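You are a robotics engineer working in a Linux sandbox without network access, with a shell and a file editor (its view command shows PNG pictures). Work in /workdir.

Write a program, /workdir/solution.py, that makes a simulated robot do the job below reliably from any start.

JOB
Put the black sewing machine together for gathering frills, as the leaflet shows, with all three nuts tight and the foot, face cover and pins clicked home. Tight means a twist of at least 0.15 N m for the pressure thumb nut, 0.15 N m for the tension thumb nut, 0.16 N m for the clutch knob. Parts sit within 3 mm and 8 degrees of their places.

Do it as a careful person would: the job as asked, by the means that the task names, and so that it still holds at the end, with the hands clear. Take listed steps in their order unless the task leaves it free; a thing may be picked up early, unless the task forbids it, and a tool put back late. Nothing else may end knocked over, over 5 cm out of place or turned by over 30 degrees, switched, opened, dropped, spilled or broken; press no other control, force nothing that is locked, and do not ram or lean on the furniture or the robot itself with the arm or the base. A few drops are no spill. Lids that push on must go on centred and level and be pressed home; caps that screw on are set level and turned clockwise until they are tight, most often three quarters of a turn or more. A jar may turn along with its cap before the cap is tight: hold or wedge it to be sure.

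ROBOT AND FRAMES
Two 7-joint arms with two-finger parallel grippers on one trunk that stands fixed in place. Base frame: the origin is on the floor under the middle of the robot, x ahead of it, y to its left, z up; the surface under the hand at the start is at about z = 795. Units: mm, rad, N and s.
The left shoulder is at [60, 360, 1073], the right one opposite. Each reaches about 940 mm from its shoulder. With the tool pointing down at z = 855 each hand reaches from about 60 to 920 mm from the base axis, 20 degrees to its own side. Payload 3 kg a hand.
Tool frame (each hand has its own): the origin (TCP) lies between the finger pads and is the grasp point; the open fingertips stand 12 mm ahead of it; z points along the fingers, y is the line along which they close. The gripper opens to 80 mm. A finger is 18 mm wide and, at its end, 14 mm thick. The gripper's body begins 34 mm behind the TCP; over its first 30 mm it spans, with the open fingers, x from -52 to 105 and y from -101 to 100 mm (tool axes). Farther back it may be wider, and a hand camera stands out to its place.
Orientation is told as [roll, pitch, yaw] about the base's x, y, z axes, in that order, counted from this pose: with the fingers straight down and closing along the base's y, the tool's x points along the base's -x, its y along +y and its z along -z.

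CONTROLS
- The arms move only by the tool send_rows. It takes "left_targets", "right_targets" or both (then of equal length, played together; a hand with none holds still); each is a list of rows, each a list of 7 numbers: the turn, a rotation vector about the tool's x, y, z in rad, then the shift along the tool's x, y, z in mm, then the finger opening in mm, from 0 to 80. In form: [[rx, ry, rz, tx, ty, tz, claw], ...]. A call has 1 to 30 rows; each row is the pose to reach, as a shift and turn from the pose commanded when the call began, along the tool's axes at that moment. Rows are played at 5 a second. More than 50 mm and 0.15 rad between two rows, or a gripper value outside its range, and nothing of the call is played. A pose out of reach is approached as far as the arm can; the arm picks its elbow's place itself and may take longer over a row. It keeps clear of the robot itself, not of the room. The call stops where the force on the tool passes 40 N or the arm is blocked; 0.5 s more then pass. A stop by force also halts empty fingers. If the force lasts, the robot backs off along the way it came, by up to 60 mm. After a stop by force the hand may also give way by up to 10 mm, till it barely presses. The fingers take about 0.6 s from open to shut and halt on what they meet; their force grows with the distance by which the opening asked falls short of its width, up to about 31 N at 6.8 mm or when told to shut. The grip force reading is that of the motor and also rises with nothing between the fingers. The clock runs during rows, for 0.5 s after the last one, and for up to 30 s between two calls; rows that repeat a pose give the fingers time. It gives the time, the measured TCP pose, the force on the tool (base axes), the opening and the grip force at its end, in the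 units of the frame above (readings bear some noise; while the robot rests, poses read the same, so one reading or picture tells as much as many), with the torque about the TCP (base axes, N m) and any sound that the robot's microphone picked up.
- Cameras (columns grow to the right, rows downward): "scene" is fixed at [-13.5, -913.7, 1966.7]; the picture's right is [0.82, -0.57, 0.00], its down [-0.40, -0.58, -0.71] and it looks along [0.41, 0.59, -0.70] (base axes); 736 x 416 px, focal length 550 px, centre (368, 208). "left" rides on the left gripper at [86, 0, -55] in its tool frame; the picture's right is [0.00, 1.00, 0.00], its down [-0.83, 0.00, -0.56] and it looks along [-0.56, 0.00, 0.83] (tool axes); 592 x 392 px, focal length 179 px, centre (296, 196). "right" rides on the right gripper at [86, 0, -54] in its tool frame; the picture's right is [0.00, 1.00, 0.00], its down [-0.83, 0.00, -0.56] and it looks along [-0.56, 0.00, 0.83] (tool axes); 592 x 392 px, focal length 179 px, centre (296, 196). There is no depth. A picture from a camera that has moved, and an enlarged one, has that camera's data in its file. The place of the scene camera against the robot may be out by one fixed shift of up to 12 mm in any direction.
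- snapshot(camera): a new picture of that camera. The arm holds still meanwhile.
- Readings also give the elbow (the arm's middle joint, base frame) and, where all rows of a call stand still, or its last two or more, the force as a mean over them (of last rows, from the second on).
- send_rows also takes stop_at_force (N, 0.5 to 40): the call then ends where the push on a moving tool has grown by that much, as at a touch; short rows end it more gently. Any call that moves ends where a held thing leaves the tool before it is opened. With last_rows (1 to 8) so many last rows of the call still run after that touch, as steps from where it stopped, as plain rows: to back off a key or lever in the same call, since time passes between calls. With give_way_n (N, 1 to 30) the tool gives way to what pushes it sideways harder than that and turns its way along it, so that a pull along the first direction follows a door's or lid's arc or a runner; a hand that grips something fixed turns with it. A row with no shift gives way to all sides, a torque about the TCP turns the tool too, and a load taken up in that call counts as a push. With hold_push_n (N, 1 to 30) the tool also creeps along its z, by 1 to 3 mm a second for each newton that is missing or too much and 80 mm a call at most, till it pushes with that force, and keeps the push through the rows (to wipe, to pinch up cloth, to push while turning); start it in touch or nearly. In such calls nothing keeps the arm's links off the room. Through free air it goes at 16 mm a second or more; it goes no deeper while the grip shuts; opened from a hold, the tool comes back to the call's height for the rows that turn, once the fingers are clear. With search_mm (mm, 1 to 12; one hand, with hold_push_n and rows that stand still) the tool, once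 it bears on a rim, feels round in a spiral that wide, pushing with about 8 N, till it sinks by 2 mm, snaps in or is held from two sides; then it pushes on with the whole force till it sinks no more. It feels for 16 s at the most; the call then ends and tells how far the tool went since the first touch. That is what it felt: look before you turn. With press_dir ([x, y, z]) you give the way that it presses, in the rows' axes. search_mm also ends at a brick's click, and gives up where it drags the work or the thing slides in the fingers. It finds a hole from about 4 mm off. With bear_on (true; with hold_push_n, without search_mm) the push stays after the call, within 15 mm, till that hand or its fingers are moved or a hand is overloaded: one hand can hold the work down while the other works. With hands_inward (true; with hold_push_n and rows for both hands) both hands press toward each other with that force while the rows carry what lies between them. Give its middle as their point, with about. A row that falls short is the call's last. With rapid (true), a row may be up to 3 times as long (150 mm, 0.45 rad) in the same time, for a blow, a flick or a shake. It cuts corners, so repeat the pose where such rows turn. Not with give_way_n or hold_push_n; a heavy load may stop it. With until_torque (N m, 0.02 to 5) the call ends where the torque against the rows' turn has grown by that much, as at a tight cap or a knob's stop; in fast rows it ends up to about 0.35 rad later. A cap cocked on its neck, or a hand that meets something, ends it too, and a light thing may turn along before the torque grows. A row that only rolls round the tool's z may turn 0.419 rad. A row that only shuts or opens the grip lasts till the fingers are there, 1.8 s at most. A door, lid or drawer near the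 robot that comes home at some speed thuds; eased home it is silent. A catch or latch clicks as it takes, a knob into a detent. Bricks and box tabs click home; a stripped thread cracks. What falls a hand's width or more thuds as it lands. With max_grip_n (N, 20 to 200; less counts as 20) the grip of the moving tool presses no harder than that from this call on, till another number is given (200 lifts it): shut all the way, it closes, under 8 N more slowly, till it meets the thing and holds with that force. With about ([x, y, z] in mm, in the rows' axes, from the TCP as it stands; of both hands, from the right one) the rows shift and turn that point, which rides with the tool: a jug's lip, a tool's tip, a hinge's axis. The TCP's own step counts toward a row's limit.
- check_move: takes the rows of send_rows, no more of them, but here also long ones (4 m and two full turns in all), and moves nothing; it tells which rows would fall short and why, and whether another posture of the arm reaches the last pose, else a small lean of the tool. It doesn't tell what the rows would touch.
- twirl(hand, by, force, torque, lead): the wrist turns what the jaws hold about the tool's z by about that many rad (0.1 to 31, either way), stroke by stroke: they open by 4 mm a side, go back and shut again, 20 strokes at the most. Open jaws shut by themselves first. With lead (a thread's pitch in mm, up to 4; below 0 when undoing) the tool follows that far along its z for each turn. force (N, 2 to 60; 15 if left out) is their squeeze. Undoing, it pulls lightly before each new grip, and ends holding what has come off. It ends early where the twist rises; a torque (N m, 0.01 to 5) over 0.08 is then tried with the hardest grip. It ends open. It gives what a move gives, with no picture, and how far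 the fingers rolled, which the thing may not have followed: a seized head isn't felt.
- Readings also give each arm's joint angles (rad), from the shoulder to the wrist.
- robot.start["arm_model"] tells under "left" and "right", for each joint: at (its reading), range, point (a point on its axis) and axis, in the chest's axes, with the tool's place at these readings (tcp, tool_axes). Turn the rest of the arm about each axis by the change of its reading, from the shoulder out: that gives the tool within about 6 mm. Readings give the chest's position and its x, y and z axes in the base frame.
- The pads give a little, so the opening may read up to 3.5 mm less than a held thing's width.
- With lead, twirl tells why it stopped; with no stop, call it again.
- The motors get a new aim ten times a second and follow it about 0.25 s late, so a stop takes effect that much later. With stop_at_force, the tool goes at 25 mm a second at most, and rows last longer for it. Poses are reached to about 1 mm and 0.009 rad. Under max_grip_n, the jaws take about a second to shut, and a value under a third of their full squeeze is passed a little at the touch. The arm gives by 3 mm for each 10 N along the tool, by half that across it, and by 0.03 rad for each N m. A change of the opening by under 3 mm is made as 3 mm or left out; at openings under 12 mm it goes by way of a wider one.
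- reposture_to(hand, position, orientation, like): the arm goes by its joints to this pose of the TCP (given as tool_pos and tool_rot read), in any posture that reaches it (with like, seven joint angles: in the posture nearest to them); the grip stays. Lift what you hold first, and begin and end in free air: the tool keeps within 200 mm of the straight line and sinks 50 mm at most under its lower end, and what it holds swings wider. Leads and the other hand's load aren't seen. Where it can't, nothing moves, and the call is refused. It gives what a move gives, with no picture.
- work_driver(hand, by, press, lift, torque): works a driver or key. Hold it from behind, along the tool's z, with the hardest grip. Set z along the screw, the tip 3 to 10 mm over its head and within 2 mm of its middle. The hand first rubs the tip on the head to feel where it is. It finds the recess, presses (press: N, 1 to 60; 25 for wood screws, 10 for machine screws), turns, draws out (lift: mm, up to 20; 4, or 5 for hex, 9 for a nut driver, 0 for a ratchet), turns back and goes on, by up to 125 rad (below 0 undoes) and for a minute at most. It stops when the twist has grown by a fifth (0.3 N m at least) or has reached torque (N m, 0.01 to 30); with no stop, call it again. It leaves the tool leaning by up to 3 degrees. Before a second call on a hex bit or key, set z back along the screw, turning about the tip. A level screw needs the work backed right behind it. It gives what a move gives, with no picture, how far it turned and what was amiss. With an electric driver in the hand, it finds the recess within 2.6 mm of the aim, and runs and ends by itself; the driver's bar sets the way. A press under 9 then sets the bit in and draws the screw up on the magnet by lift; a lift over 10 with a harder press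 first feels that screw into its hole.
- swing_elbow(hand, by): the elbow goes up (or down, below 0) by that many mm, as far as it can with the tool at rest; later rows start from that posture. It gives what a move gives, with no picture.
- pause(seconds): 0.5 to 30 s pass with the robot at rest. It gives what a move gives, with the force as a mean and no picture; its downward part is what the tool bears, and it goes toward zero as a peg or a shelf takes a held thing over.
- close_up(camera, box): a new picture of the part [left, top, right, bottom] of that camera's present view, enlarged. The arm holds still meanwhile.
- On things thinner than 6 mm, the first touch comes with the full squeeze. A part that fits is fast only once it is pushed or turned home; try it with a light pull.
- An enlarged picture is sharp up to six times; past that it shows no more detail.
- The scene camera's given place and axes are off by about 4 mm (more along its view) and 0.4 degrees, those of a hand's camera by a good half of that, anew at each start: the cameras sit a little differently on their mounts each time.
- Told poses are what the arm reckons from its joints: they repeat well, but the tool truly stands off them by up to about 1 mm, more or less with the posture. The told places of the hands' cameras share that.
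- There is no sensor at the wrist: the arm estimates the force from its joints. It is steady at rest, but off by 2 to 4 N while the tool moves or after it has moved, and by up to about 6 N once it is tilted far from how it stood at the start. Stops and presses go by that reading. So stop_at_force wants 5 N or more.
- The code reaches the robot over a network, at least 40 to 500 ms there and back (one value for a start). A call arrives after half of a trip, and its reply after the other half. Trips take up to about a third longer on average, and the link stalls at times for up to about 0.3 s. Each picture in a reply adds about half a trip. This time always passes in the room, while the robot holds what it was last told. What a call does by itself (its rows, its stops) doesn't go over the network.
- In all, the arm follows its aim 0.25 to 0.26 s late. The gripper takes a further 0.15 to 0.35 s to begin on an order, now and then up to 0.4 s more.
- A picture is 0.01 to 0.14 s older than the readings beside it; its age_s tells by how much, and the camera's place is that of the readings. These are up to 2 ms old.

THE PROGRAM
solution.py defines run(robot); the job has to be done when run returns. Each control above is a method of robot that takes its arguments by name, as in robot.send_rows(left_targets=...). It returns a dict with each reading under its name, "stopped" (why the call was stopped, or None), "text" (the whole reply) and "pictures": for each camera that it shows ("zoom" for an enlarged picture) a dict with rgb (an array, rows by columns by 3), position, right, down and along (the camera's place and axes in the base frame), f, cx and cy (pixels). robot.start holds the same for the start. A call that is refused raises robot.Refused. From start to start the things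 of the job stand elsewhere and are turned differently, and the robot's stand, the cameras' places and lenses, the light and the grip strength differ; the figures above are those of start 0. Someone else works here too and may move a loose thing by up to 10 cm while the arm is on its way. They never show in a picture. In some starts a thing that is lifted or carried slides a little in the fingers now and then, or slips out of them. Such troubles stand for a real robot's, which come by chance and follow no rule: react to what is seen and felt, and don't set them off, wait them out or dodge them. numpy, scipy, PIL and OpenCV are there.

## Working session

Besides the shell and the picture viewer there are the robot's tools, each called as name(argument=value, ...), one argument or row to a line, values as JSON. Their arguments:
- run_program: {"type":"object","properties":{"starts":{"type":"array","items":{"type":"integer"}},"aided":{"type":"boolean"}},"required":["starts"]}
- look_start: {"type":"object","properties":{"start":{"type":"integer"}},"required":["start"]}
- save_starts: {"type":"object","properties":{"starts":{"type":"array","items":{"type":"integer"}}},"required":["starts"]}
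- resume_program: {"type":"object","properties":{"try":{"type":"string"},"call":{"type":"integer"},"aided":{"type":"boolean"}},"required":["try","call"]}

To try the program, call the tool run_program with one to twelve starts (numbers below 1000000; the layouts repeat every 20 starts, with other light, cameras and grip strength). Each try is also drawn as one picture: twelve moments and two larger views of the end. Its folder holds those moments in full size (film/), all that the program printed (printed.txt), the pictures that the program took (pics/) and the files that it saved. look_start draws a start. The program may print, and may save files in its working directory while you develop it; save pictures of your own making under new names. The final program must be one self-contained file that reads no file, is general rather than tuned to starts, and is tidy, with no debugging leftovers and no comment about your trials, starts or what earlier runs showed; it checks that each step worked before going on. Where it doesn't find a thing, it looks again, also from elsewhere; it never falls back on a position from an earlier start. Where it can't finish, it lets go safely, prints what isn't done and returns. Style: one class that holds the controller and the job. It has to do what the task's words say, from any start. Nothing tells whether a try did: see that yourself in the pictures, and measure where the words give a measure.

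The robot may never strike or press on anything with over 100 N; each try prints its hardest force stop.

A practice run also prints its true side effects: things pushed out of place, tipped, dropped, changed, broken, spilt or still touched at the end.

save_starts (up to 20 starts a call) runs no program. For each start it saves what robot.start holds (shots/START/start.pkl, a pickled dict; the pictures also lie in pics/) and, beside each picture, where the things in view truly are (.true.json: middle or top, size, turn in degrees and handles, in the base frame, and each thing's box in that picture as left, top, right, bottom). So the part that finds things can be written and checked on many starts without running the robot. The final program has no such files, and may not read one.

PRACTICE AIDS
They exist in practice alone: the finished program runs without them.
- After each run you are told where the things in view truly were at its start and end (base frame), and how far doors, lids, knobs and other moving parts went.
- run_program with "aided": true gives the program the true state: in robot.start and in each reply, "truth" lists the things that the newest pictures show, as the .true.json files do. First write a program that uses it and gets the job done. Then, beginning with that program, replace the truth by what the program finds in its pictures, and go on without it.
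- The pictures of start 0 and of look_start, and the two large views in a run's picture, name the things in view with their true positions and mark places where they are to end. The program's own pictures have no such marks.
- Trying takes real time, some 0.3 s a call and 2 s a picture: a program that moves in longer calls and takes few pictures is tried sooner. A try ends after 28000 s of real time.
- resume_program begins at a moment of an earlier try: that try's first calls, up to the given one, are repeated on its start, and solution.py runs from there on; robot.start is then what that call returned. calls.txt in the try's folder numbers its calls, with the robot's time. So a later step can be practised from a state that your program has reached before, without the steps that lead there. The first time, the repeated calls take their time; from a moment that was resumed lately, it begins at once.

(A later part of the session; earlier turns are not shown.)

```bash
cd /workdir && cat src/c_motion.py
```

```text
class SewingMachineJob:
    """The controller of both arms, their eyes, and the job."""

    def __init__(self, robot):
        self.robot = robot
        self.now = robot.start
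        self.random = np.random.default_rng(0)
        self.arms = {hand: self.read_arm(hand) for hand in HANDS}
        self.claw = {hand: 80.0 for hand in HANDS}
        self.load = {hand: np.zeros((0, 4)) for hand in HANDS}
        self.mount = {hand: np.eye(4) for hand in HANDS}
        self.bias = {hand: np.zeros(7) for hand in HANDS}
        self.lens = {hand: inv(self.tool(hand)) @ camera_pose(self.now["pictures"][hand]) for hand in HANDS}
        self.doubt = {hand: 0 for hand in HANDS}
        self.machine = None
        self.fixed = dict(stand=[box(*spans) for spans in STAND])
        self.parts = {}
        self.tray = None
        self.last_seen = {}
        self.held = {}
        self.done = []
        self.heard = ""
        self.aim = {}
        self.trail = {hand: [] for hand in HANDS}
        self.found = {hand: [PARK] for hand in HANDS}
        self.exits = {hand: [] for hand in HANDS}

    # ---------------------------------------------------------------- kinematics

    def read_arm(self, hand):
        """The arm's joints, and balls that cover its links, in the posture of the start."""
        model, chest = self.now["arm_model"][hand], np.array(self.now["chest position"])
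        point, axis = model["point"] + chest, unit(model["axis"])
        tool = shift(*(model["tcp"] + chest))
        tool[:3, :3] = Rotation.from_matrix(np.array(model["tool_axes"]).T).as_matrix()
        shoulder, upper, elbow, wrist = point[0], point[2], point[3], point[4]
        forearm = axis[4] * np.sign(axis[4] @ (wrist - elbow))
        inner = axis[5] * (1 if hand == "right" else -1)
        balls = [(0, shoulder - Z * d, 70) for d in (90, 170, 250)]
        balls += [(2, shoulder + axis[1] * d, 62) for d in (-60, 60)]
        balls += [(2, shoulder + (upper - shoulder) * k, 60) for k in (0.3, 0.55, 0.8)]
        balls += [(3, elbow + axis[3] * d, 60) for d in (-55, 0, 55)]
        balls += [(4, wrist - forearm * d, 58) for d in (350, 280, 215)]
        balls += [(5, wrist - forearm * d + inner * 70, 36) for d in (160, 110, 60)]
        balls += [(5, wrist + inner * d, 50) for d in (0, 40, 75)]
        balls += [(6, apply(tool, (0, 0, z)), 47) for z in (-205, -240)]
        cross = np.array([np.cross(np.eye(3), a) for a in axis])
        link, middle, radius = map(np.array, zip(*balls))
        return dict(at=np.array(model["at"]), limits=np.array(model["range"]).T, point=point, axis=axis,
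                    cross=cross, tool=tool, link=link, middle=middle, radius=radius)

    def links(self, hand, q):
        """For each of the postures q, how its eight links stand against the start."""
        arm = self.arms[hand]
        angle = (np.atleast_2d(q) - arm["at"])[..., None, None]
        rot = np.eye(3) + np.sin(angle) * arm["cross"] + (1 - np.cos(angle)) * (arm["cross"] @ arm["cross"])
        links = np.tile(np.eye(4), (len(rot), 8, 1, 1))
        links[:, 1:, :3, :3] = rot
        links[:, 1:, :3, 3] = arm["point"] - (rot @ arm["point"][..., None])[..., 0]
        for i in range(2, 8):
            links[:, i] = links[:, i - 1] @ links[:, i]
        return links

    def solve(self, hand, pose, seeds, rounds=40):
        """Postures near the seeds that put the tool at the pose, and which of them truly do."""
        arm, q = self.arms[hand], np.array(seeds, float, ndmin=2)
        low, high = arm["limits"]
        for k in range(rounds):
            links = self.links(hand, q)
            tool = links[:, 7] @ arm["tool"]
            axis = (links[:, :7, :3, :3] @ arm["axis"][..., None])[..., 0]
            point = (links[:, :7, :3, :3] @ arm["point"][..., None])[..., 0] + links[:, :7, :3, 3]
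            miss = np.c_[(pose[..., :3, 3] - tool[:, :3, 3]) / 300,
                         Rotation.from_matrix(pose[..., :3, :3] @ tool[:, :3, :3].mT).as_rotvec()]
            jacobian = np.concatenate([np.cross(axis, tool[:, None, :3, 3] - point) / 300, axis], 2).mT
            inverse = jacobian.mT @ np.linalg.inv(jacobian @ jacobian.mT + 1e-3 * np.eye(6))
            step = (inverse @ miss[..., None])[..., 0]
            if k < rounds - 4:
                inward = 0.5 * (np.maximum(0, low + 0.45 - q) - np.maximum(0, q - high + 0.45))
                step += inward - (inverse @ jacobian @ inward[..., None])[..., 0]
            q = np.clip(q + step / np.maximum(1, np.abs(step).max(1, keepdims=True) / 0.5), low, high)
        return q, np.abs(miss).max(1) < 0.004

    def joints(self, hand):
        return np.array(self.now[hand + "_joint angles"])

    def screws(self, hand):
        """For each joint, the twist that the hand gets from a turn of it in the present posture."""
        arm, links = self.arms[hand], self.links(hand, self.joints(hand))[0, :7]
        axis = (links[:, :3, :3] @ arm["axis"][..., None])[..., 0]
        point = (links[:, :3, :3] @ arm["point"][..., None])[..., 0] + links[:, :3, 3]
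        return np.c_[axis, np.cross(point, axis)]

    def slant(self, hand):
        """What turns a pose that the arm tells into the true one."""
        return twist(self.bias[hand] @ self.screws(hand))

    def told(self, hand):
        pose = shift(*self.now[hand + "_tool_pos"])
        pose[:3, :3] = Rotation.from_euler("xyz", self.now[hand + "_tool_rot"]).as_matrix()
        return pose @ DOWN

    def tool(self, hand):
        return self.slant(hand) @ self.told(hand)

    # ---------------------------------------------------------------- keeping clear

    def obstacles(self, skip=()):
        boxes = [b for name, boxes in self.fixed.items() if name not in skip for b in boxes]
        return boxes + [self.part_box(part) for name, part in self.parts.items() if name not in skip]

    @contextmanager
    def supposing(self, **changes):
        """For a while, parts stand elsewhere in the map, or with None are gone from it."""
        parts = self.parts
        self.parts = {name: part for name, part in parts.items() if name not in changes}
        self.parts.update({name: dict(kind=NAMES[name], pose=pose) for name, pose in changes.items() if pose is not None})
        try:
            yield
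        finally:
            self.parts = parts

    @staticmethod
    def part_box(part):
        x, y, z = KINDS[part["kind"]]["size"]
        return box((-x, 8 if part["kind"] == "foot" else x), (-y, y), (0, z), part["pose"])

    @staticmethod
    def box_gap(middles, radii, boxes):
        """The least gap between balls (posture, ball, 3) and boxes, for each posture."""
        gap = np.full(len(middles), np.inf)
        for pose, half in boxes:
            out = np.abs((middles - pose[:3, 3]) @ pose[:3, :3]) - half
            apart = np.sqrt((np.maximum(out, 0) ** 2).sum(2)) + np.minimum(out.max(2), 0)
            gap = np.minimum(gap, (apart - radii).min(1))
        return gap

    @staticmethod
    def ball_gap(middles, radii, others, other_radii):
        apart = np.linalg.norm(middles[:, :, None] - others[:, None], axis=3)
        return (apart - radii[:, None] - other_radii).min((1, 2))

    def hand_balls(self, hand, tools, claw=None, fingers=True, load=True):
        """Middles (pose, ball, 3) and radii of the hand and its load at these tool poses."""
        finger = FINGER + (0, (self.claw[hand] if claw is None else claw) / 2, 0, 0)
        balls = np.vstack([HAND] + [finger, finger * (1, -1, 1, 1)] * fingers + [self.load[hand]] * (fingers and load))
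        tools = np.reshape(tools, (-1, 4, 4))
        return balls[:, :3] @ tools[:, :3, :3].mT + tools[:, None, :3, 3], balls[:, 3]

    def arm_balls(self, hand, q):
        arm, links = self.arms[hand], self.links(hand, q)
        moved = links[:, arm["link"]]
        middles = (moved[..., :3, :3] @ arm["middle"][..., None])[..., 0] + moved[..., :3, 3]
        return middles, arm["radius"], links[:, 7] @ arm["tool"]

    def gap(self, hand, q, with_hand=True):
        """How far the arm is from the room, the other arm and itself, for each posture."""
        link = self.arms[hand]["link"]
        arm, radii, tools = self.arm_balls(hand, q)
        body, body_radii = self.hand_balls(hand, tools, fingers=with_hand)
        far, far_radii, far_tool = self.arm_balls(other(hand), self.joints(other(hand)) if with_hand else PARK)
        far_body, far_body_radii = self.hand_balls(other(hand), far_tool)
        far = np.hstack([far, far_body[:, ::3]])
        far_radii = np.r_[far_radii + 25 * (link > 0), far_body_radii[::3] + 40]
        outer = np.hstack([arm[:, link >= 5], body]), np.r_[radii[link >= 5], body_radii]
        fore = (link == 4) | (link == 5) & (radii < 40)
        gaps = [self.box_gap(arm[:, link > 2], radii[link > 2], self.obstacles()),
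                self.ball_gap(*outer, arm[:, link <= 2], radii[link <= 2]),
                self.ball_gap(body[:, :len(HAND) - 2], body_radii[:len(HAND) - 2], arm[:, fore], radii[fore]),
                self.ball_gap(np.hstack([arm, body[:, ::3]]), np.r_[radii, body_radii[::3]], far, far_radii),
                self.box_gap(body, body_radii, self.obstacles() if with_hand else self.fixed["stand"])]
        return np.min(gaps, axis=0)

    def hand_gap(self, hand, way, claw=None, skip=()):
        """How close the hand comes to anything on its way; its fingers may touch the things to skip."""
        poses = way[:1] + [p for a, b in zip(way, way[1:]) for p in self.between(a, b, 15, 0.3)]
        fingers = self.box_gap(*self.hand_balls(hand, poses, claw, load=False), self.obstacles(skip))
        return min(fingers.min(), self.box_gap(*self.hand_balls(hand, poses, fingers=False), self.obstacles()).min())

    # ---------------------------------------------------------------- planning

    def seeds(self, count):
        return USUAL + self.random.uniform(-1, 1, (count, 7)) * (1.8, 1.2, 1.8, 0.7, 2.4, 1.2, 2.6)

    def posture(self, hand, poses, wide=False):
        """The best posture at the first pose from which the arm can run through the others, and its cost."""
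        low, high = self.arms[hand]["limits"]
        start, found = self.joints(hand), np.array(self.found[hand])
        tools = self.links(hand, found)[:, 7] @ self.arms[hand]["tool"]
        alike = np.linalg.norm((tools - poses[0]) * (100, 100, 100, 1), axis=(1, 2)).argsort()[:4]
        seeds = [start, found[alike], self.seeds(32)] + [self.random.uniform(low, high, (300, 7))] * wide
        first, good = self.solve(hand, poses[0], np.vstack(seeds))
        first = q = first[good]
        gap, room = np.full(len(q), np.inf), np.full(len(q), np.inf)
        for pose in [poses[0]] + [p for a, b in zip(poses, poses[1:]) for p in self.between(a, b, 60, 0.5)]:
            if len(q):
                q, good = self.solve(hand, pose, q, 7)
                gap = np.minimum(gap, np.where(good, self.gap(hand, q, with_hand=False), -np.inf))
                room = np.minimum(room, np.minimum(q - low, high - q).min(1))
        cost = (0.25 * np.linalg.norm((first - start) * (1, 1, 1, 1, 0.7, 0.7, 0.4), axis=1)
                + 0.3 * np.linalg.norm((first - USUAL) * (0.8, 1, 0.8, 0, 0.8, 0, 0.2), axis=1)
                + np.maximum(0, 60 - gap) / 15 + np.maximum(0, 14 - gap) + 8 * np.maximum(0, 0.3 - room)
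                + 1.5 * (first[:, 5] < 0.15))
        cost[(gap < 0) | (room < 0.05)] = np.inf
        if not np.isfinite(cost).any():
            return None, np.inf
        self.found[hand] = self.found[hand][-600:] + [first[cost.argmin()]]
        return first[cost.argmin()], cost.min()

    def in_reach(self, hand, poses):
        """Whether the stretched arm is long enough for all these poses of the tool."""
        x, y, z = np.transpose([apply(inv(pose), self.arms[hand]["point"][0]) for pose in poses])
        return np.hypot(np.hypot(x, y) - 88, z + 210).max() < 716

    def choose(self, hand, ways, claw=None, skip=(), need=2.0):
        """Of several ways (lists of tool poses) the best one that is clear, as cost, way and first posture."""
        gaps = np.array([self.hand_gap(hand, way, claw, skip) if self.in_reach(hand, way) else -np.inf for way in ways])
        best = np.inf, None, None
        for wide in (False, True):
            for k in np.argsort(-gaps)[:40]:
                tight = max(0, 20 - gaps[k]) / 6
                if gaps[k] >= need and tight + 1.2 < best[0]:
                    q, cost = self.posture(hand, ways[k], wide)
                    if cost + tight < best[0]:
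                        best = cost + tight, ways[k], q
            if best[0] < 6:
                break
        return best

    @staticmethod
    def between(a, b, step, angle):
        """Poses on the straight way from a to b, b included."""
        way = untwist(inv(a) @ b)
        count = int(max(1, np.ceil(np.linalg.norm(way[3:]) / step), np.ceil(np.linalg.norm(way[:3]) / angle)))
        return [a @ twist(way * k / count) for k in range(1, count + 1)]

    def route(self, hand, goal):
        """Postures that lead to the goal with straight runs of the joints clear of everything."""
        start = self.joints(hand)
        ends = self.gap(hand, [start, goal])

        def free(a, b):
            q = np.linspace(a, b, int(np.abs(b - a).max() / 0.04) + 2)
            need = [end - 3 + 50 * np.maximum(0, np.abs(q - at).max(1) - 0.1) for end, at in zip(ends, (start, goal))]
            need = np.minimum(20, np.min(need, axis=0))
            return all((self.gap(hand, q[k::4]) >= need[k::4]).all() for k in (2, 0, 1, 3) if len(q) > k)

        def raised(q):
            tool = self.links(hand, q)[0, 7] @ self.arms[hand]["tool"]
            lifted, good = self.solve(hand, shift(z=max(0, 1130 - tool[2, 3])) @ tool, q, 15)
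            return lifted[0] if good[0] else q

        def shortest(path):
            if len(path) < 3:
                return path
            far = next(k for k in range(len(path) - 1, 0, -1) if k == 1 or free(path[0], path[k]))
            return path[:1] + shortest(path[far:])

        if free(start, goal):
            return [start, goal]
        trees = [[[start]], [[goal]]]
        low, high = self.arms[hand]["limits"] + np.array([[0.1], [-0.1]])
        aims = [raised(start), raised(goal), raised((start + goal) / 2), PARK]
        first = aims + self.trail[hand][::-1] + aims
        for k in range(600):
            spread = min(1.2, 0.15 + k / 200)
            aim = first[k] if k < len(first) else np.clip(aims[k % 4] + self.random.normal(0, spread, 7), low, high)
            if self.gap(hand, aim)[0] < 20:
                continue
            joined = []
            for tree in trees:
                near = sorted(tree, key=lambda path: np.linalg.norm(path[-1] - aim))[:2]
                path = next((path for path in near if free(path[-1], aim)), None)
                if path:
                    tree.append(path + [aim])
                    joined.append(tree[-1])
            if len(joined) == 2:
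                return shortest(joined[0] + joined[1][-2::-1])
        return None

    # ---------------------------------------------------------------- moving

    def call(self, control, hand, **arguments):
        self.aim.pop(hand, None)
        if control != "send_rows":
            arguments["hand"] = hand
        self.now = getattr(self.robot, control)(**arguments)
        self.heard += str(self.now.get("heard", ""))
        if hand in self.held and control != "twirl" and self.now[hand + "_opening"] < STEPS[self.held[hand][0]]["width"] - 3.5:
            self.let_go(hand, None)
            raise RuntimeError("it slipped out of the fingers")
        return self.now

    def plain(self, hand, a, b):
        """Whether reposture_to will run the joints straight from a to b."""
        tools = self.links(hand, np.linspace(a, b, 9))[:, 7] @ self.arms[hand]["tool"]
        places = tools[:, :3, 3]
        upright = (tools[:, :3, :3] @ tools[0, 2, :3])[:, 2].min() > np.cos(np.radians(16))
        return (np.linalg.norm(places - np.linspace(places[0], places[-1], 9), axis=1).max() < 120
                and places[:, 2].min() > places[[0, -1], 2].min() - 30 and np.abs(b - a)[:6].max() < 1.6
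                and (upright or not len(self.load[hand])))

    def travel(self, hand, goal):
        """Takes the arm to the posture through free air, with the other arm out of the way."""
        self.withdraw(hand)
        if goal is not PARK:
            self.park(other(hand))
        path = self.route(hand, goal)
        if path is None:
            return False
        self.trail[hand] = [] if goal is PARK else (self.trail[hand] + path)[-12:]
        for a, b in zip(path, path[1:]):
            while np.abs(b - a).max() > 1e-6:
                a = next(q for k in 0.85 ** np.arange(40) if self.plain(hand, a, q := a + (b - a) * k))
                pose = self.links(hand, a)[0, 7] @ self.arms[hand]["tool"]
                try:
                    self.call("reposture_to", hand, position=pose[:3, 3].tolist(),
                              orientation=roll_pitch_yaw(pose @ DOWN), like=a.tolist())
                except self.robot.Refused:
                    self.move(hand, self.slant(hand) @ pose)
                if self.now["stopped"]:
                    raise RuntimeError(f"the {hand} arm was stopped on its way")
                self.aim[hand] = pose
        return True

    def withdraw(self, hand):
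        """Backs the hand out of a tight place by the way that it came in."""
        while self.exits[hand]:
            pose = self.exits[hand].pop()
            if not self.move(hand, pose, 8, stop_at_force=25) and not self.move(hand, pose, 4):
                raise RuntimeError(f"the {hand} hand is caught")

    def may_go(self, hand, pose):
        """Whether the tool can go straight to the pose and keep well clear of everything."""
        q = self.joints(hand)
        for between in self.between(self.tool(hand), pose, 25, 0.3):
            q, good = self.solve(hand, between, q, 8)
            if not good[0] or self.gap(hand, q)[0] < 10 or not self.in_reach(hand, [between]):
                return False
        return True

    def park(self, hand):
        if np.abs(self.joints(hand) - PARK).max() > 0.3 and not self.travel(hand, PARK):
            raise RuntimeError(f"the {hand} arm has no free way back")

    def play(self, hand, rows, **options):
        """Sends rows (turn and shift) and keeps track of the pose that the arm is told to hold."""
        here = self.aim.get(hand, self.told(hand))
        targets = [[*map(float, row), self.claw[hand]] for row in rows]
        stopped = self.call("send_rows", hand, **{hand + "_targets": targets}, **options)["stopped"]
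        way = np.array(rows[-1], float)
        if stopped and "row's line" in stopped and way[3:].any():
            way *= (inv(here) @ self.told(hand))[:3, 3] @ way[3:] / (way[3:] @ way[3:])
        elif stopped or "hold_push_n" in options:
            return not stopped
        self.aim[hand] = here @ twist(way)
        return not stopped

    def move(self, hand, pose, step=30, **options):
        """Moves the tool straight to the pose; tells whether it got there without a stop."""
        here = self.aim.get(hand, self.told(hand))
        rows = [untwist(inv(here) @ p) for p in self.between(here, inv(self.slant(hand)) @ pose, step, 0.12)]
        return self.play(hand, rows[:30], **options) and (len(rows) <= 30 or self.move(hand, pose, step, **options))

    def slide(self, hand, vector, step=30, **options):
        """Shifts the tool by the vector, in rows of so many mm; tells whether it got there without a stop."""
        return self.move(hand, shift(*vector) @ self.slant(hand) @ self.aim.get(hand, self.told(hand)), step, **options)

    def reach(self, hand, pose, step=30, **options):
        """Moves the tool to the pose and takes out what it then misses by."""
        if not self.move(hand, pose, step, **options):
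            raise RuntimeError(f"the {hand} hand met something")
        miss = untwist(inv(self.tool(hand)) @ pose)
        if 0.25 < np.linalg.norm(miss * (50, 50, 50, 1, 1, 1)) < 3:
            self.play(hand, [miss])

    def press(self, hand, way, force, rows=10, **options):
        """Presses along the way with this force for so many rows."""
        way = self.tool(hand)[:3, :3].T @ way
        self.play(hand, np.zeros((rows, 6)), hold_push_n=force, press_dir=way.tolist(), **options)

    def grip(self, hand, claw, **options):
        self.claw[hand] = float(claw)
        self.play(hand, np.zeros((2, 6)), **options)
        return self.now[hand + "_opening"]
```

```bash
cd /workdir && cat src/d_eyes.py src/e_parts.py
```

```text
    # ---------------------------------------------------------------- seeing

    def shoot(self, hand, point, span):
        """An enlarged picture that is so many mm high round the point."""
        whole = self.robot.start["pictures"][hand]
        middle = np.array([whole["cx"], whole["cy"]])
        local = apply(inv(self.eye(hand)), point)
        half = middle * np.clip(whole["f"] * span / 2 / local[2] / middle[1], 1 / 6, 1)
        centre = np.clip(middle + whole["f"] * local[:2] / local[2], half, 2 * middle - half)
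        zoom = self.robot.close_up(camera=hand, box=[*map(float, centre - half), *map(float, centre + half)])
        zoom = zoom["pictures"]["zoom"]
        view = dict(hand=hand, rgb=np.asarray(zoom["rgb"], np.float32), told=camera_pose(zoom), f=zoom["f"],
                    screws=self.screws(hand), centre=np.array([zoom["cx"], zoom["cy"]]) - 0.5)
        return self.corrected(view)

    def corrected(self, view):
        hand = view["hand"]
        return dict(view, pose=twist(self.bias[hand] @ view["screws"]) @ view["told"] @ self.mount[hand])

    def eye(self, hand):
        return self.tool(hand) @ self.lens[hand] @ self.mount[hand]

    def face(self, hand, point, offsets, rolls=range(0, 360, 45)):
        """Brings the camera to the first of these offsets from the point that it can take, looking at it."""
        for offset in offsets:
            along = -unit(offset)
            right = unit(np.cross(along, X + Z))
            camera = shift(*np.add(point, offset))
            camera[:3, :3] = np.c_[right, np.cross(along, right), along]
            ways = [[camera @ turn(Z, roll) @ turn(X, -15) @ inv(self.lens[hand])] for roll in rolls]
            cost, _, q = self.choose(hand, ways, need=20)
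            if cost < 8 and self.travel(hand, q):
                return True
        return False

    @staticmethod
    def gilding(points, middles):
        """1 where these points of the bed lie on one of the diamonds, else 0."""
        x, y = np.moveaxis(np.abs(points[..., None, :2] - middles[:, :2]), -1, 0)
        return ((np.abs(x + y - 5.1) < 1.7) | (np.hypot(x, y - 8.1) < 1.6)).any(-1).astype(np.float32)

    def match_bed(self, views):
        """The machine's pose that best fits the black bed's front edge and its diamonds, and the score."""
        origin = shift(-80, 0, 0)
        points = plane(origin, (40, 210), 2)
        off_bed = (points[..., 0] < -89) | (np.abs(points[..., 1]) > 180)
        pattern = cv2.GaussianBlur(0.6 * off_bed + 1.5 * self.gilding(points, DIAMONDS), (0, 0), 0.8)
        best = 0, None
        for yaw in range(-10, 11):
            frame = shift(460, 150, BED_HEIGHT) @ turn(Z, yaw)
            points = plane(frame, (260, 620), 2)
            seen = np.fmax.reduce([yellowness(sample(view, points)) for view in views])
            seen = np.nan_to_num(seen, nan=np.nanmean(seen) / 2)
            match = cv2.matchTemplate(seen, pattern.astype(np.float32), cv2.TM_CCOEFF_NORMED)
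            if match.max() > best[0]:
                corner = np.unravel_index(match.argmax(), match.shape)
                frame[:3, 3] = points[tuple(np.add(corner, np.array(pattern.shape) // 2))]
                best = match.max(), frame @ inv(origin)
        return best

    def find_diamonds(self, view):
        """The diamonds that the view shows, as their places on the bed and their pixels."""
        middle = shift(0, 48, 0)
        rows = cv2.GaussianBlur(self.gilding(plane(middle, (80, 140), 1), DIAMONDS), (0, 0), 1)
        seen = np.nan_to_num(np.clip(yellowness(sample(view, plane(self.machine @ middle, (104, 164), 1))), 0, 80))
        match = cv2.matchTemplate(seen - cv2.blur(seen, (15, 15)), rows, cv2.TM_CCORR)
        match *= 1 - (plane(np.eye(4), (24, 24), 1) ** 2).sum(-1) / 1000
        bed = self.machine @ shift(*np.subtract(np.unravel_index(match.argmax(), match.shape), 24))
        mark = cv2.GaussianBlur(self.gilding(plane(np.eye(4), (8, 8), 1 / 3), np.zeros((1, 3))), (0, 0), 1.5)
        found = []
        for diamond in DIAMONDS:
            seen = yellowness(sample(view, plane(bed @ shift(*diamond), (14, 14), 1 / 3)))
            if not seen.std() > 4:
                continue
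            match = cv2.matchTemplate(seen, mark, cv2.TM_CCOEFF_NORMED)
            i, j = np.unravel_index(match.argmax(), match.shape)
            if match[i, j] > 0.78 and 0 < min(i, j) and max(i, j) < len(match) - 1:
                peak = [k + (a - c) / (2 * (a - 2 * b + c)) for k, (a, b, c) in
                        ((i, match[i - 1:i + 2, j]), (j, match[i, j - 1:j + 2]))]
                offset = np.r_[(np.array(peak) - len(match) // 2) / 3, 0]
                found.append([*diamond, *project(view, apply(bed, diamond + offset))])
        return np.array(found)

    def adjust(self, sightings):
        """Fits the machine's pose, the cameras' seats and the joints' zeros to the diamonds seen.

        Gives how far each sighting then misses.
        """
        guess = self.machine
        spread = np.tile(np.repeat([0.004, 2.0, 0.0012], (3, 3, 7)), 2)

        def misses(x):
            self.machine = guess @ twist([0, 0, *x[:4]])
            for hand, own in zip(HANDS, x[4:].reshape(2, 13)):
                self.mount[hand], self.bias[hand] = twist(own[:6]), own[6:]
            out = []
            for view, found in sightings:
                view, points = self.corrected(view), apply(self.machine, found[:, :3])
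                out.append((project(view, points) - found[:, 3:]) * apply(inv(view["pose"]), points)[:, 2:] / view["f"])
            return out

        def weighted(x):
            return np.concatenate([x[4:] / spread, [(guess[2, 3] + x[3] - BED_HEIGHT) / 2]]
                                  + [miss.ravel() / 0.06 / np.sqrt(len(miss)) for miss in misses(x)])

        fit = least_squares(weighted, np.zeros(30), loss="soft_l1", x_scale="jac")
        return np.array([np.median(np.linalg.norm(miss, axis=1)) for miss in misses(fit.x)])

    def find_machine(self):
        """Finds the machine roughly, from high above."""
        self.fixed["unknown"] = [box((200, 1500), (-1500, 1500), (0, 1045))]
        views = []
        for x, y in ((480, -30), (480, 330), (400, 150), (600, 450), (600, 150), (600, -150)):
            hand = HANDS[y < 200]
            if self.face(hand, (x, y, BED_HEIGHT), [(-40, 0, 520), (-120, 0, 480)]):
                views.append(self.shoot(hand, (x, y, BED_HEIGHT), 560))
            if len(views) > 1:
                score, self.machine = self.match_bed(views)
                if score > 0.5:
                    break
        else:
            raise RuntimeError("the machine was not found")
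        del self.fixed["unknown"]
        self.fixed["leaflet"] = [box((70, 460), (-690, -70), (TABLE, 210), self.machine)]
        self.set_furniture()

    def set_furniture(self):
        self.fixed["machine"] = [box(*spans, self.machine) for spans in MACHINE]
        self.fixed["room"] = [box(*spans, self.machine) for spans in ROOM]

    def calibrate(self):
        """Looks at the bed's diamonds from many sides with each hand, and fits machine and hands to them."""
        sightings = []
        for hand, side in (("left", 1), ("right", -1)):
            looks = [((-30, 0, 250), (0, 180)), ((-70, 30 * side, 250), (90, -90)), ((-130, 0, 270), (180, 135, 225)),
                     ((-170, 0, 150), range(0, 360, 45)), ((-70, 170 * side, 160), range(0, 360, 45)),
                     ((70, 150, 280) if side > 0 else (60, -40, 370), (0, 90, 180, 270))]
            for offset, rolls in looks:
                point = apply(self.machine, (-71 + 50 * (offset[0] > 0), 48, 0))
                if self.face(hand, point, [offset, np.multiply(offset, 1.3)], rolls):
                    first = all(view["hand"] != hand for view, _ in sightings)
                    view = self.shoot(hand, point, 280 if first else 190)
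                    found = self.find_diamonds(view)
                    if len(found) > 4:
                        sightings.append((view, found))
                        misses = self.adjust(sightings)
                        if misses.max() > 1.5:
                            sightings.pop(misses.argmax())
        if len(sightings) < 3:
            raise RuntimeError("the machine's bed is not seen well enough")
        self.adjust(sightings)
        self.doubt = {hand: max(0, 4 - sum(view["hand"] == hand for view, _ in sightings)) for hand in HANDS}
        self.set_furniture()

    def find_leaflet(self):
        """Finds the leaflet, which stands in the arms' way, by its white margin."""
        point = apply(self.machine, (200, -420, 40))
        if self.face("right", point, [(-260, 0, 430), (-330, 0, 400), (-330, 120, 400)]):
            score, pose = self.match_leaflet([self.shoot("right", point, 700)])
            if score > 0.3:
                self.fixed["leaflet"] = [box((0, 40), (-216, 216), (0, 308), pose @ LEAFLET_SLOPE),
                                         box((130, 300), (-216, 216), (0, 200), pose)]

    def match_leaflet(self, views):
        edges = outline([(305, -213), (0, -213), (0, 213), (305, 213), (305, -213)], 0, 30)
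        inside, outside = (apply(LEAFLET_SLOPE @ turn(Y, -90), edges[:, :3] + k * edges[:, 3:]) for k in (4, -8))
        papers = [self.tint(cv2.blur(view["rgb"], (3, 3)), "steel") * np.minimum(1, view["rgb"][..., 1] / 120)
                  for view in views]
        pose = self.machine @ shift(190, -390, TABLE)
        for step in (6, 1.5):
            places = plane(pose, (25 * step, 30 * step), step).reshape(-1, 1, 3)
            tries = []
            for yaw in np.arange(-20, 21) * step / 3:
                spin = pose[:3, :3] @ turn(Z, yaw)[:3, :3]
                score = sum(np.nan_to_num(sample(view, places + inside @ spin.T, paper)
                                          - sample(view, places + outside @ spin.T, paper)).mean(1)
                            for view, paper in zip(views, papers))
                tries.append((score.max(), score.argmax(), yaw))
            score, place, yaw = max(tries)
            pose = pose @ turn(Z, yaw)
            pose[:3, 3] = places[place, 0]
        return score, pose

    @staticmethod
    def blotch(view, pose):
        """How many mm a pixel of the view covers at the pose."""
        return np.linalg.norm(pose[:3, 3] - view["pose"][:3, 3]) / view["f"]

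    def scan(self, view, kind, frame, half):
        """The places within so far of the frame's origin where the view looks most like a part of this kind."""
        model = KINDS[kind]
        level, reach = model["edges"][0][0, 2], np.hypot(*model["size"][:2])
        edges = np.vstack([e for e in model["edges"] if abs(e[0, 2] - level) < 2])
        step = max(0.5, 0.9 * self.blotch(view, frame), reach / 60)
        points = plane(frame @ shift(z=level), np.add(half, reach + step), step)
        seen = sample(view, points)
        gx, gy = (np.nan_to_num(cv2.Sobel(vivid(seen), cv2.CV_32F, *d)) for d in ((0, 1), (1, 0)))
        field = ((gx + 1j * gy) ** 2).sum(2) / ((gx ** 2 + gy ** 2).sum(2) + 25)
        tint = np.nan_to_num(self.tint(seen, model["colour"])).astype(np.float32)
        border = round(reach / step) + 1
        rows, columns = np.array(tint.shape) - 2 * border

        def moved(image, point):
            i, j = np.round(point[:2] / step).astype(int) + border
            return image[i:i + rows, j:j + columns]

        period = model.get("period", 0)
        angles = np.arange(0, period or 1, min(10, 150 * step / reach) if period else 1)
        best, best_yaw = np.zeros((rows, columns), np.float32), np.zeros((rows, columns))
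        for yaw in angles:
            spin = turn(Z, yaw)
            across = apply(spin, edges[:, 3:]) @ (1, -1j, 0)
            score = sum(moved(field, p) * np.complex64(n * n) for p, n in zip(apply(spin, edges[:, :3]), across)).real
            face = apply(spin, model["face"][::2, :3])
            score *= (0.3 + 0.7 * sum(moved(tint, p) for p in face) / len(face)) / len(edges)
            best_yaw[score > best] = yaw
            best = np.maximum(best, score)
        peaks = np.argwhere((best == ndimage.maximum_filter(best, int(20 / step))) & (best > 0.15))
        peaks = sorted(map(tuple, peaks), key=lambda peak: -best[peak])
        return [(best[peak], frame @ shift(*(np.array(peak) - (rows // 2, columns // 2)) * step) @ turn(Z, best_yaw[peak]))
                for peak in peaks[:6]]

    @staticmethod
    def tint(rgb, colour):
        """From 0 to 1, how well these pixels fit the colour."""
        red, green, blue = np.moveaxis(rgb + 8, -1, 0)
        grey = np.clip((blue / red - 0.62) / 0.16, 0, 1)
        if colour == "brass":
            yellow = np.clip((green - blue) / red / 0.15 - 1.6, 0, 1) * np.clip((green / red - 0.62) / 0.1, 0, 1)
            return np.maximum(yellow, np.clip((green - 230) / 20, 0, 1))
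        if colour == "red":
            return np.clip((0.68 - green / red) / 0.08, 0, 1) * np.clip((blue / green - 0.75) / 0.1, 0, 1)
        return grey * np.clip((200 - green) / 40, 0, 1) if colour == "black" else grey

    def contrasts(self, view, edges, poses):
        """The change of colour across and along each of the edge points, for each of the poses."""
        poses, reach = np.reshape(poses, (-1, 4, 4)), max(0.3, self.blotch(view, np.reshape(poses, (-1, 4, 4))[0]))
        out = []
        for way in (edges[:, 3:], np.cross(Z, edges[:, 3:])):
            a, b = (vivid(sample(view, (edges[:, :3] + side * way) @ poses[:, :3, :3].mT + poses[:, None, :3, 3]))
                    for side in (-reach, reach))
            out.append(np.nan_to_num(((a - b) ** 2).sum(2)))
        return out

    def likeness(self, view, kind, poses):
        """For each of the poses, how well the part's edges fit the view, up to 1."""
        across, along = self.contrasts(view, np.vstack(KINDS[kind]["edges"]), poses)
        return ((across - along) / (across + along + 1.2)).mean(1)

    def settle(self, view, kind, pose):
        """The pose nearby at which the part fits the view best, and how well, from 0 to 1."""
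        model = KINDS[kind]
        edges, swing = np.vstack(model["edges"]), 1 / max(model["size"][:2])
        freedoms = [np.r_[0, 0, 0, X], np.r_[0, 0, 0, Y]] + [np.r_[swing * Z, 0, 0, 0]] * ("period" in model)
        steps = np.stack(np.meshgrid(*[(0, -1, 1, -2, 2)] * len(freedoms)), -1).reshape(-1, len(freedoms)) @ freedoms
        for size in np.array([1, 1, 0.5, 0.25, 0.1]) * max(0.4, self.blotch(view, pose)):
            poses = pose @ np.array([twist(step * size) for step in steps])
            across, along = self.contrasts(view, edges, poses)
            pose = poses[(across ** 0.25 - 0.5 * along ** 0.25).sum(1).argmax()]
        tint = np.nan_to_num(self.tint(sample(view, apply(pose, model["face"][None, :, :3])), model["colour"]))
        return self.likeness(view, kind, pose)[0] * (0.3 + 0.7 * tint.mean()), pose

    def ground(self, kind, point, bed=True):
        """The frame under the point in which a part of this kind would stand."""
        x, y, _ = apply(inv(self.machine), point)
        on_tray = self.tray is None or (np.abs(apply(inv(self.tray), point)[:2]) < (95, 57)).all()
        if bed and abs(x) < 89 and abs(y) < 180:
            return self.machine @ shift(x, y, 0)
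        return self.machine @ shift(x, y, TABLE + TRAY_HEIGHT * (on_tray and "tray" in KINDS[kind]))

    def in_sight(self, view, pose):
        """Whether the place is on the table, with nothing fixed between it and the camera."""
        x, y, _ = apply(inv(self.machine), pose[:3, 3])
        ray = np.linspace(pose[:3, 3] + 8 * Z, view["pose"][:3, 3], 60)
        return -262 < x and y > -690 and self.box_gap(ray[None], 0, self.obstacles([*self.parts, "tray"]))[0] > 0

    def identify(self, view, point):
        """The part that the view shows at the point."""
        found = [dict(score=0)]
        for kind in LOOSE:
            for _, pose in self.scan(view, kind, self.ground(kind, point, False), (14, 14))[:1]:
                score, pose = self.settle(view, kind, pose)
                found.append(dict(kind=kind, pose=pose, score=score))
        return max(found, key=lambda part: part["score"] * (1.5 if part.get("kind") == "wheel" else 1))

    def known(self, point):
        """The name of the part that is known to stand at the point."""
        return next((name for name, part in self.parts.items()
                     if self.box_gap(np.r_[point[:2], part["pose"][2, 3] + 1][None, None], 0, [self.part_box(part)]) < 3), None)

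    def note(self, part):
        """Enters a sighting, unless there are better ones of its place or of its kind."""
        rival = self.known(part["pose"][:3, 3])
        if rival and self.parts[rival]["score"] > part["score"] - 0.3 * (self.parts[rival]["kind"] == "wheel"):
            return
        self.parts.pop(rival, None)
        names = [name for name in NAMES if NAMES[name] == part["kind"] and name not in self.done]
        name = min(names, key=lambda name: self.parts[name]["score"] if name in self.parts else 0, default=None)
        if name and (name not in self.parts or self.parts[name]["score"] < part["score"]):
            self.parts[name] = part

    def look_over(self, hand, point, height=430):
        """Looks down on the table round the point, and closely at all that may be a part."""
        toward = unit(np.r_[self.arms[hand]["point"][0, :2] - point[:2], 0])
        if not self.face(hand, point, [height * Z + toward * d for d in (0, 50, 100, 150)]):
            return
        view, zooms, seen = self.shoot(hand, point, height), [], []
        hints = [(score + (kind == "wheel" and score > 0.4), pose) for kind in LOOSE
                 for score, pose in self.scan(view, kind, self.ground(kind, point, False), (0.7 * height,) * 2)
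                 if score > 0.3 and self.in_sight(view, pose)]
        for _, pose in sorted(hints, key=lambda hint: -hint[0]):
            place, name = pose[:3, 3], self.known(pose[:3, 3])
            if name and self.parts[name]["score"] > 0.6 or any(np.linalg.norm(place - p) < 18 for p in seen):
                continue
            seen.append(place)
            zoom = next((z for z in zooms if (np.abs(project(z, place) - z["rgb"].shape[1::-1] * np.array(0.5)) < 90).all()), None)
            zooms.append(zoom or self.shoot(hand, place, 170))
            part = self.identify(zooms[-1], place)
            if part["score"] > 0.42 and self.in_sight(view, part["pose"]):
                self.note(part)

    def survey(self):
        for k, (hand, x, y) in enumerate(SURVEY + SECOND_SURVEY):
            if k < len(SURVEY) or any(name not in self.parts for name in NAMES if NAMES[name] != "pin"):
                self.look_over(hand, apply(self.machine, (x, y, TABLE)))
        self.place_tray()

    def place_tray(self):
        """Places the tray, and the pins that stand in it, by the felts and the washer."""
        if not all(name in self.parts for name in ("felt 1", "felt 2")):
            return
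        a, b = (self.parts[name]["pose"][:3, 3] for name in ("felt 1", "felt 2"))
        if abs(np.linalg.norm(a - b) - 55) > 4:
            return
        ahead = self.parts["washer"]["pose"][:3, 3] - a if self.tray is None and "washer" in self.parts else None
        ahead = -Y if ahead is None and self.tray is None else self.tray[:3, 0] if ahead is None else ahead
        x, y, _ = (a - b) * np.sign((a - b) @ ahead)
        self.tray = shift(*(a + b) / 2) @ turn(Z, np.degrees(np.arctan2(y, x))) @ shift(37.5, -30, 0)
        self.fixed["tray"] = [box((-95, 95), (-57, 57), (-TRAY_HEIGHT, -6), self.tray)]
        for name, x in (("pin 1", 35), ("pin 2", 71)):
            if name not in self.done:
                self.parts[name] = dict(kind="pin", pose=self.tray @ shift(x, 30, -7), score=1)
```

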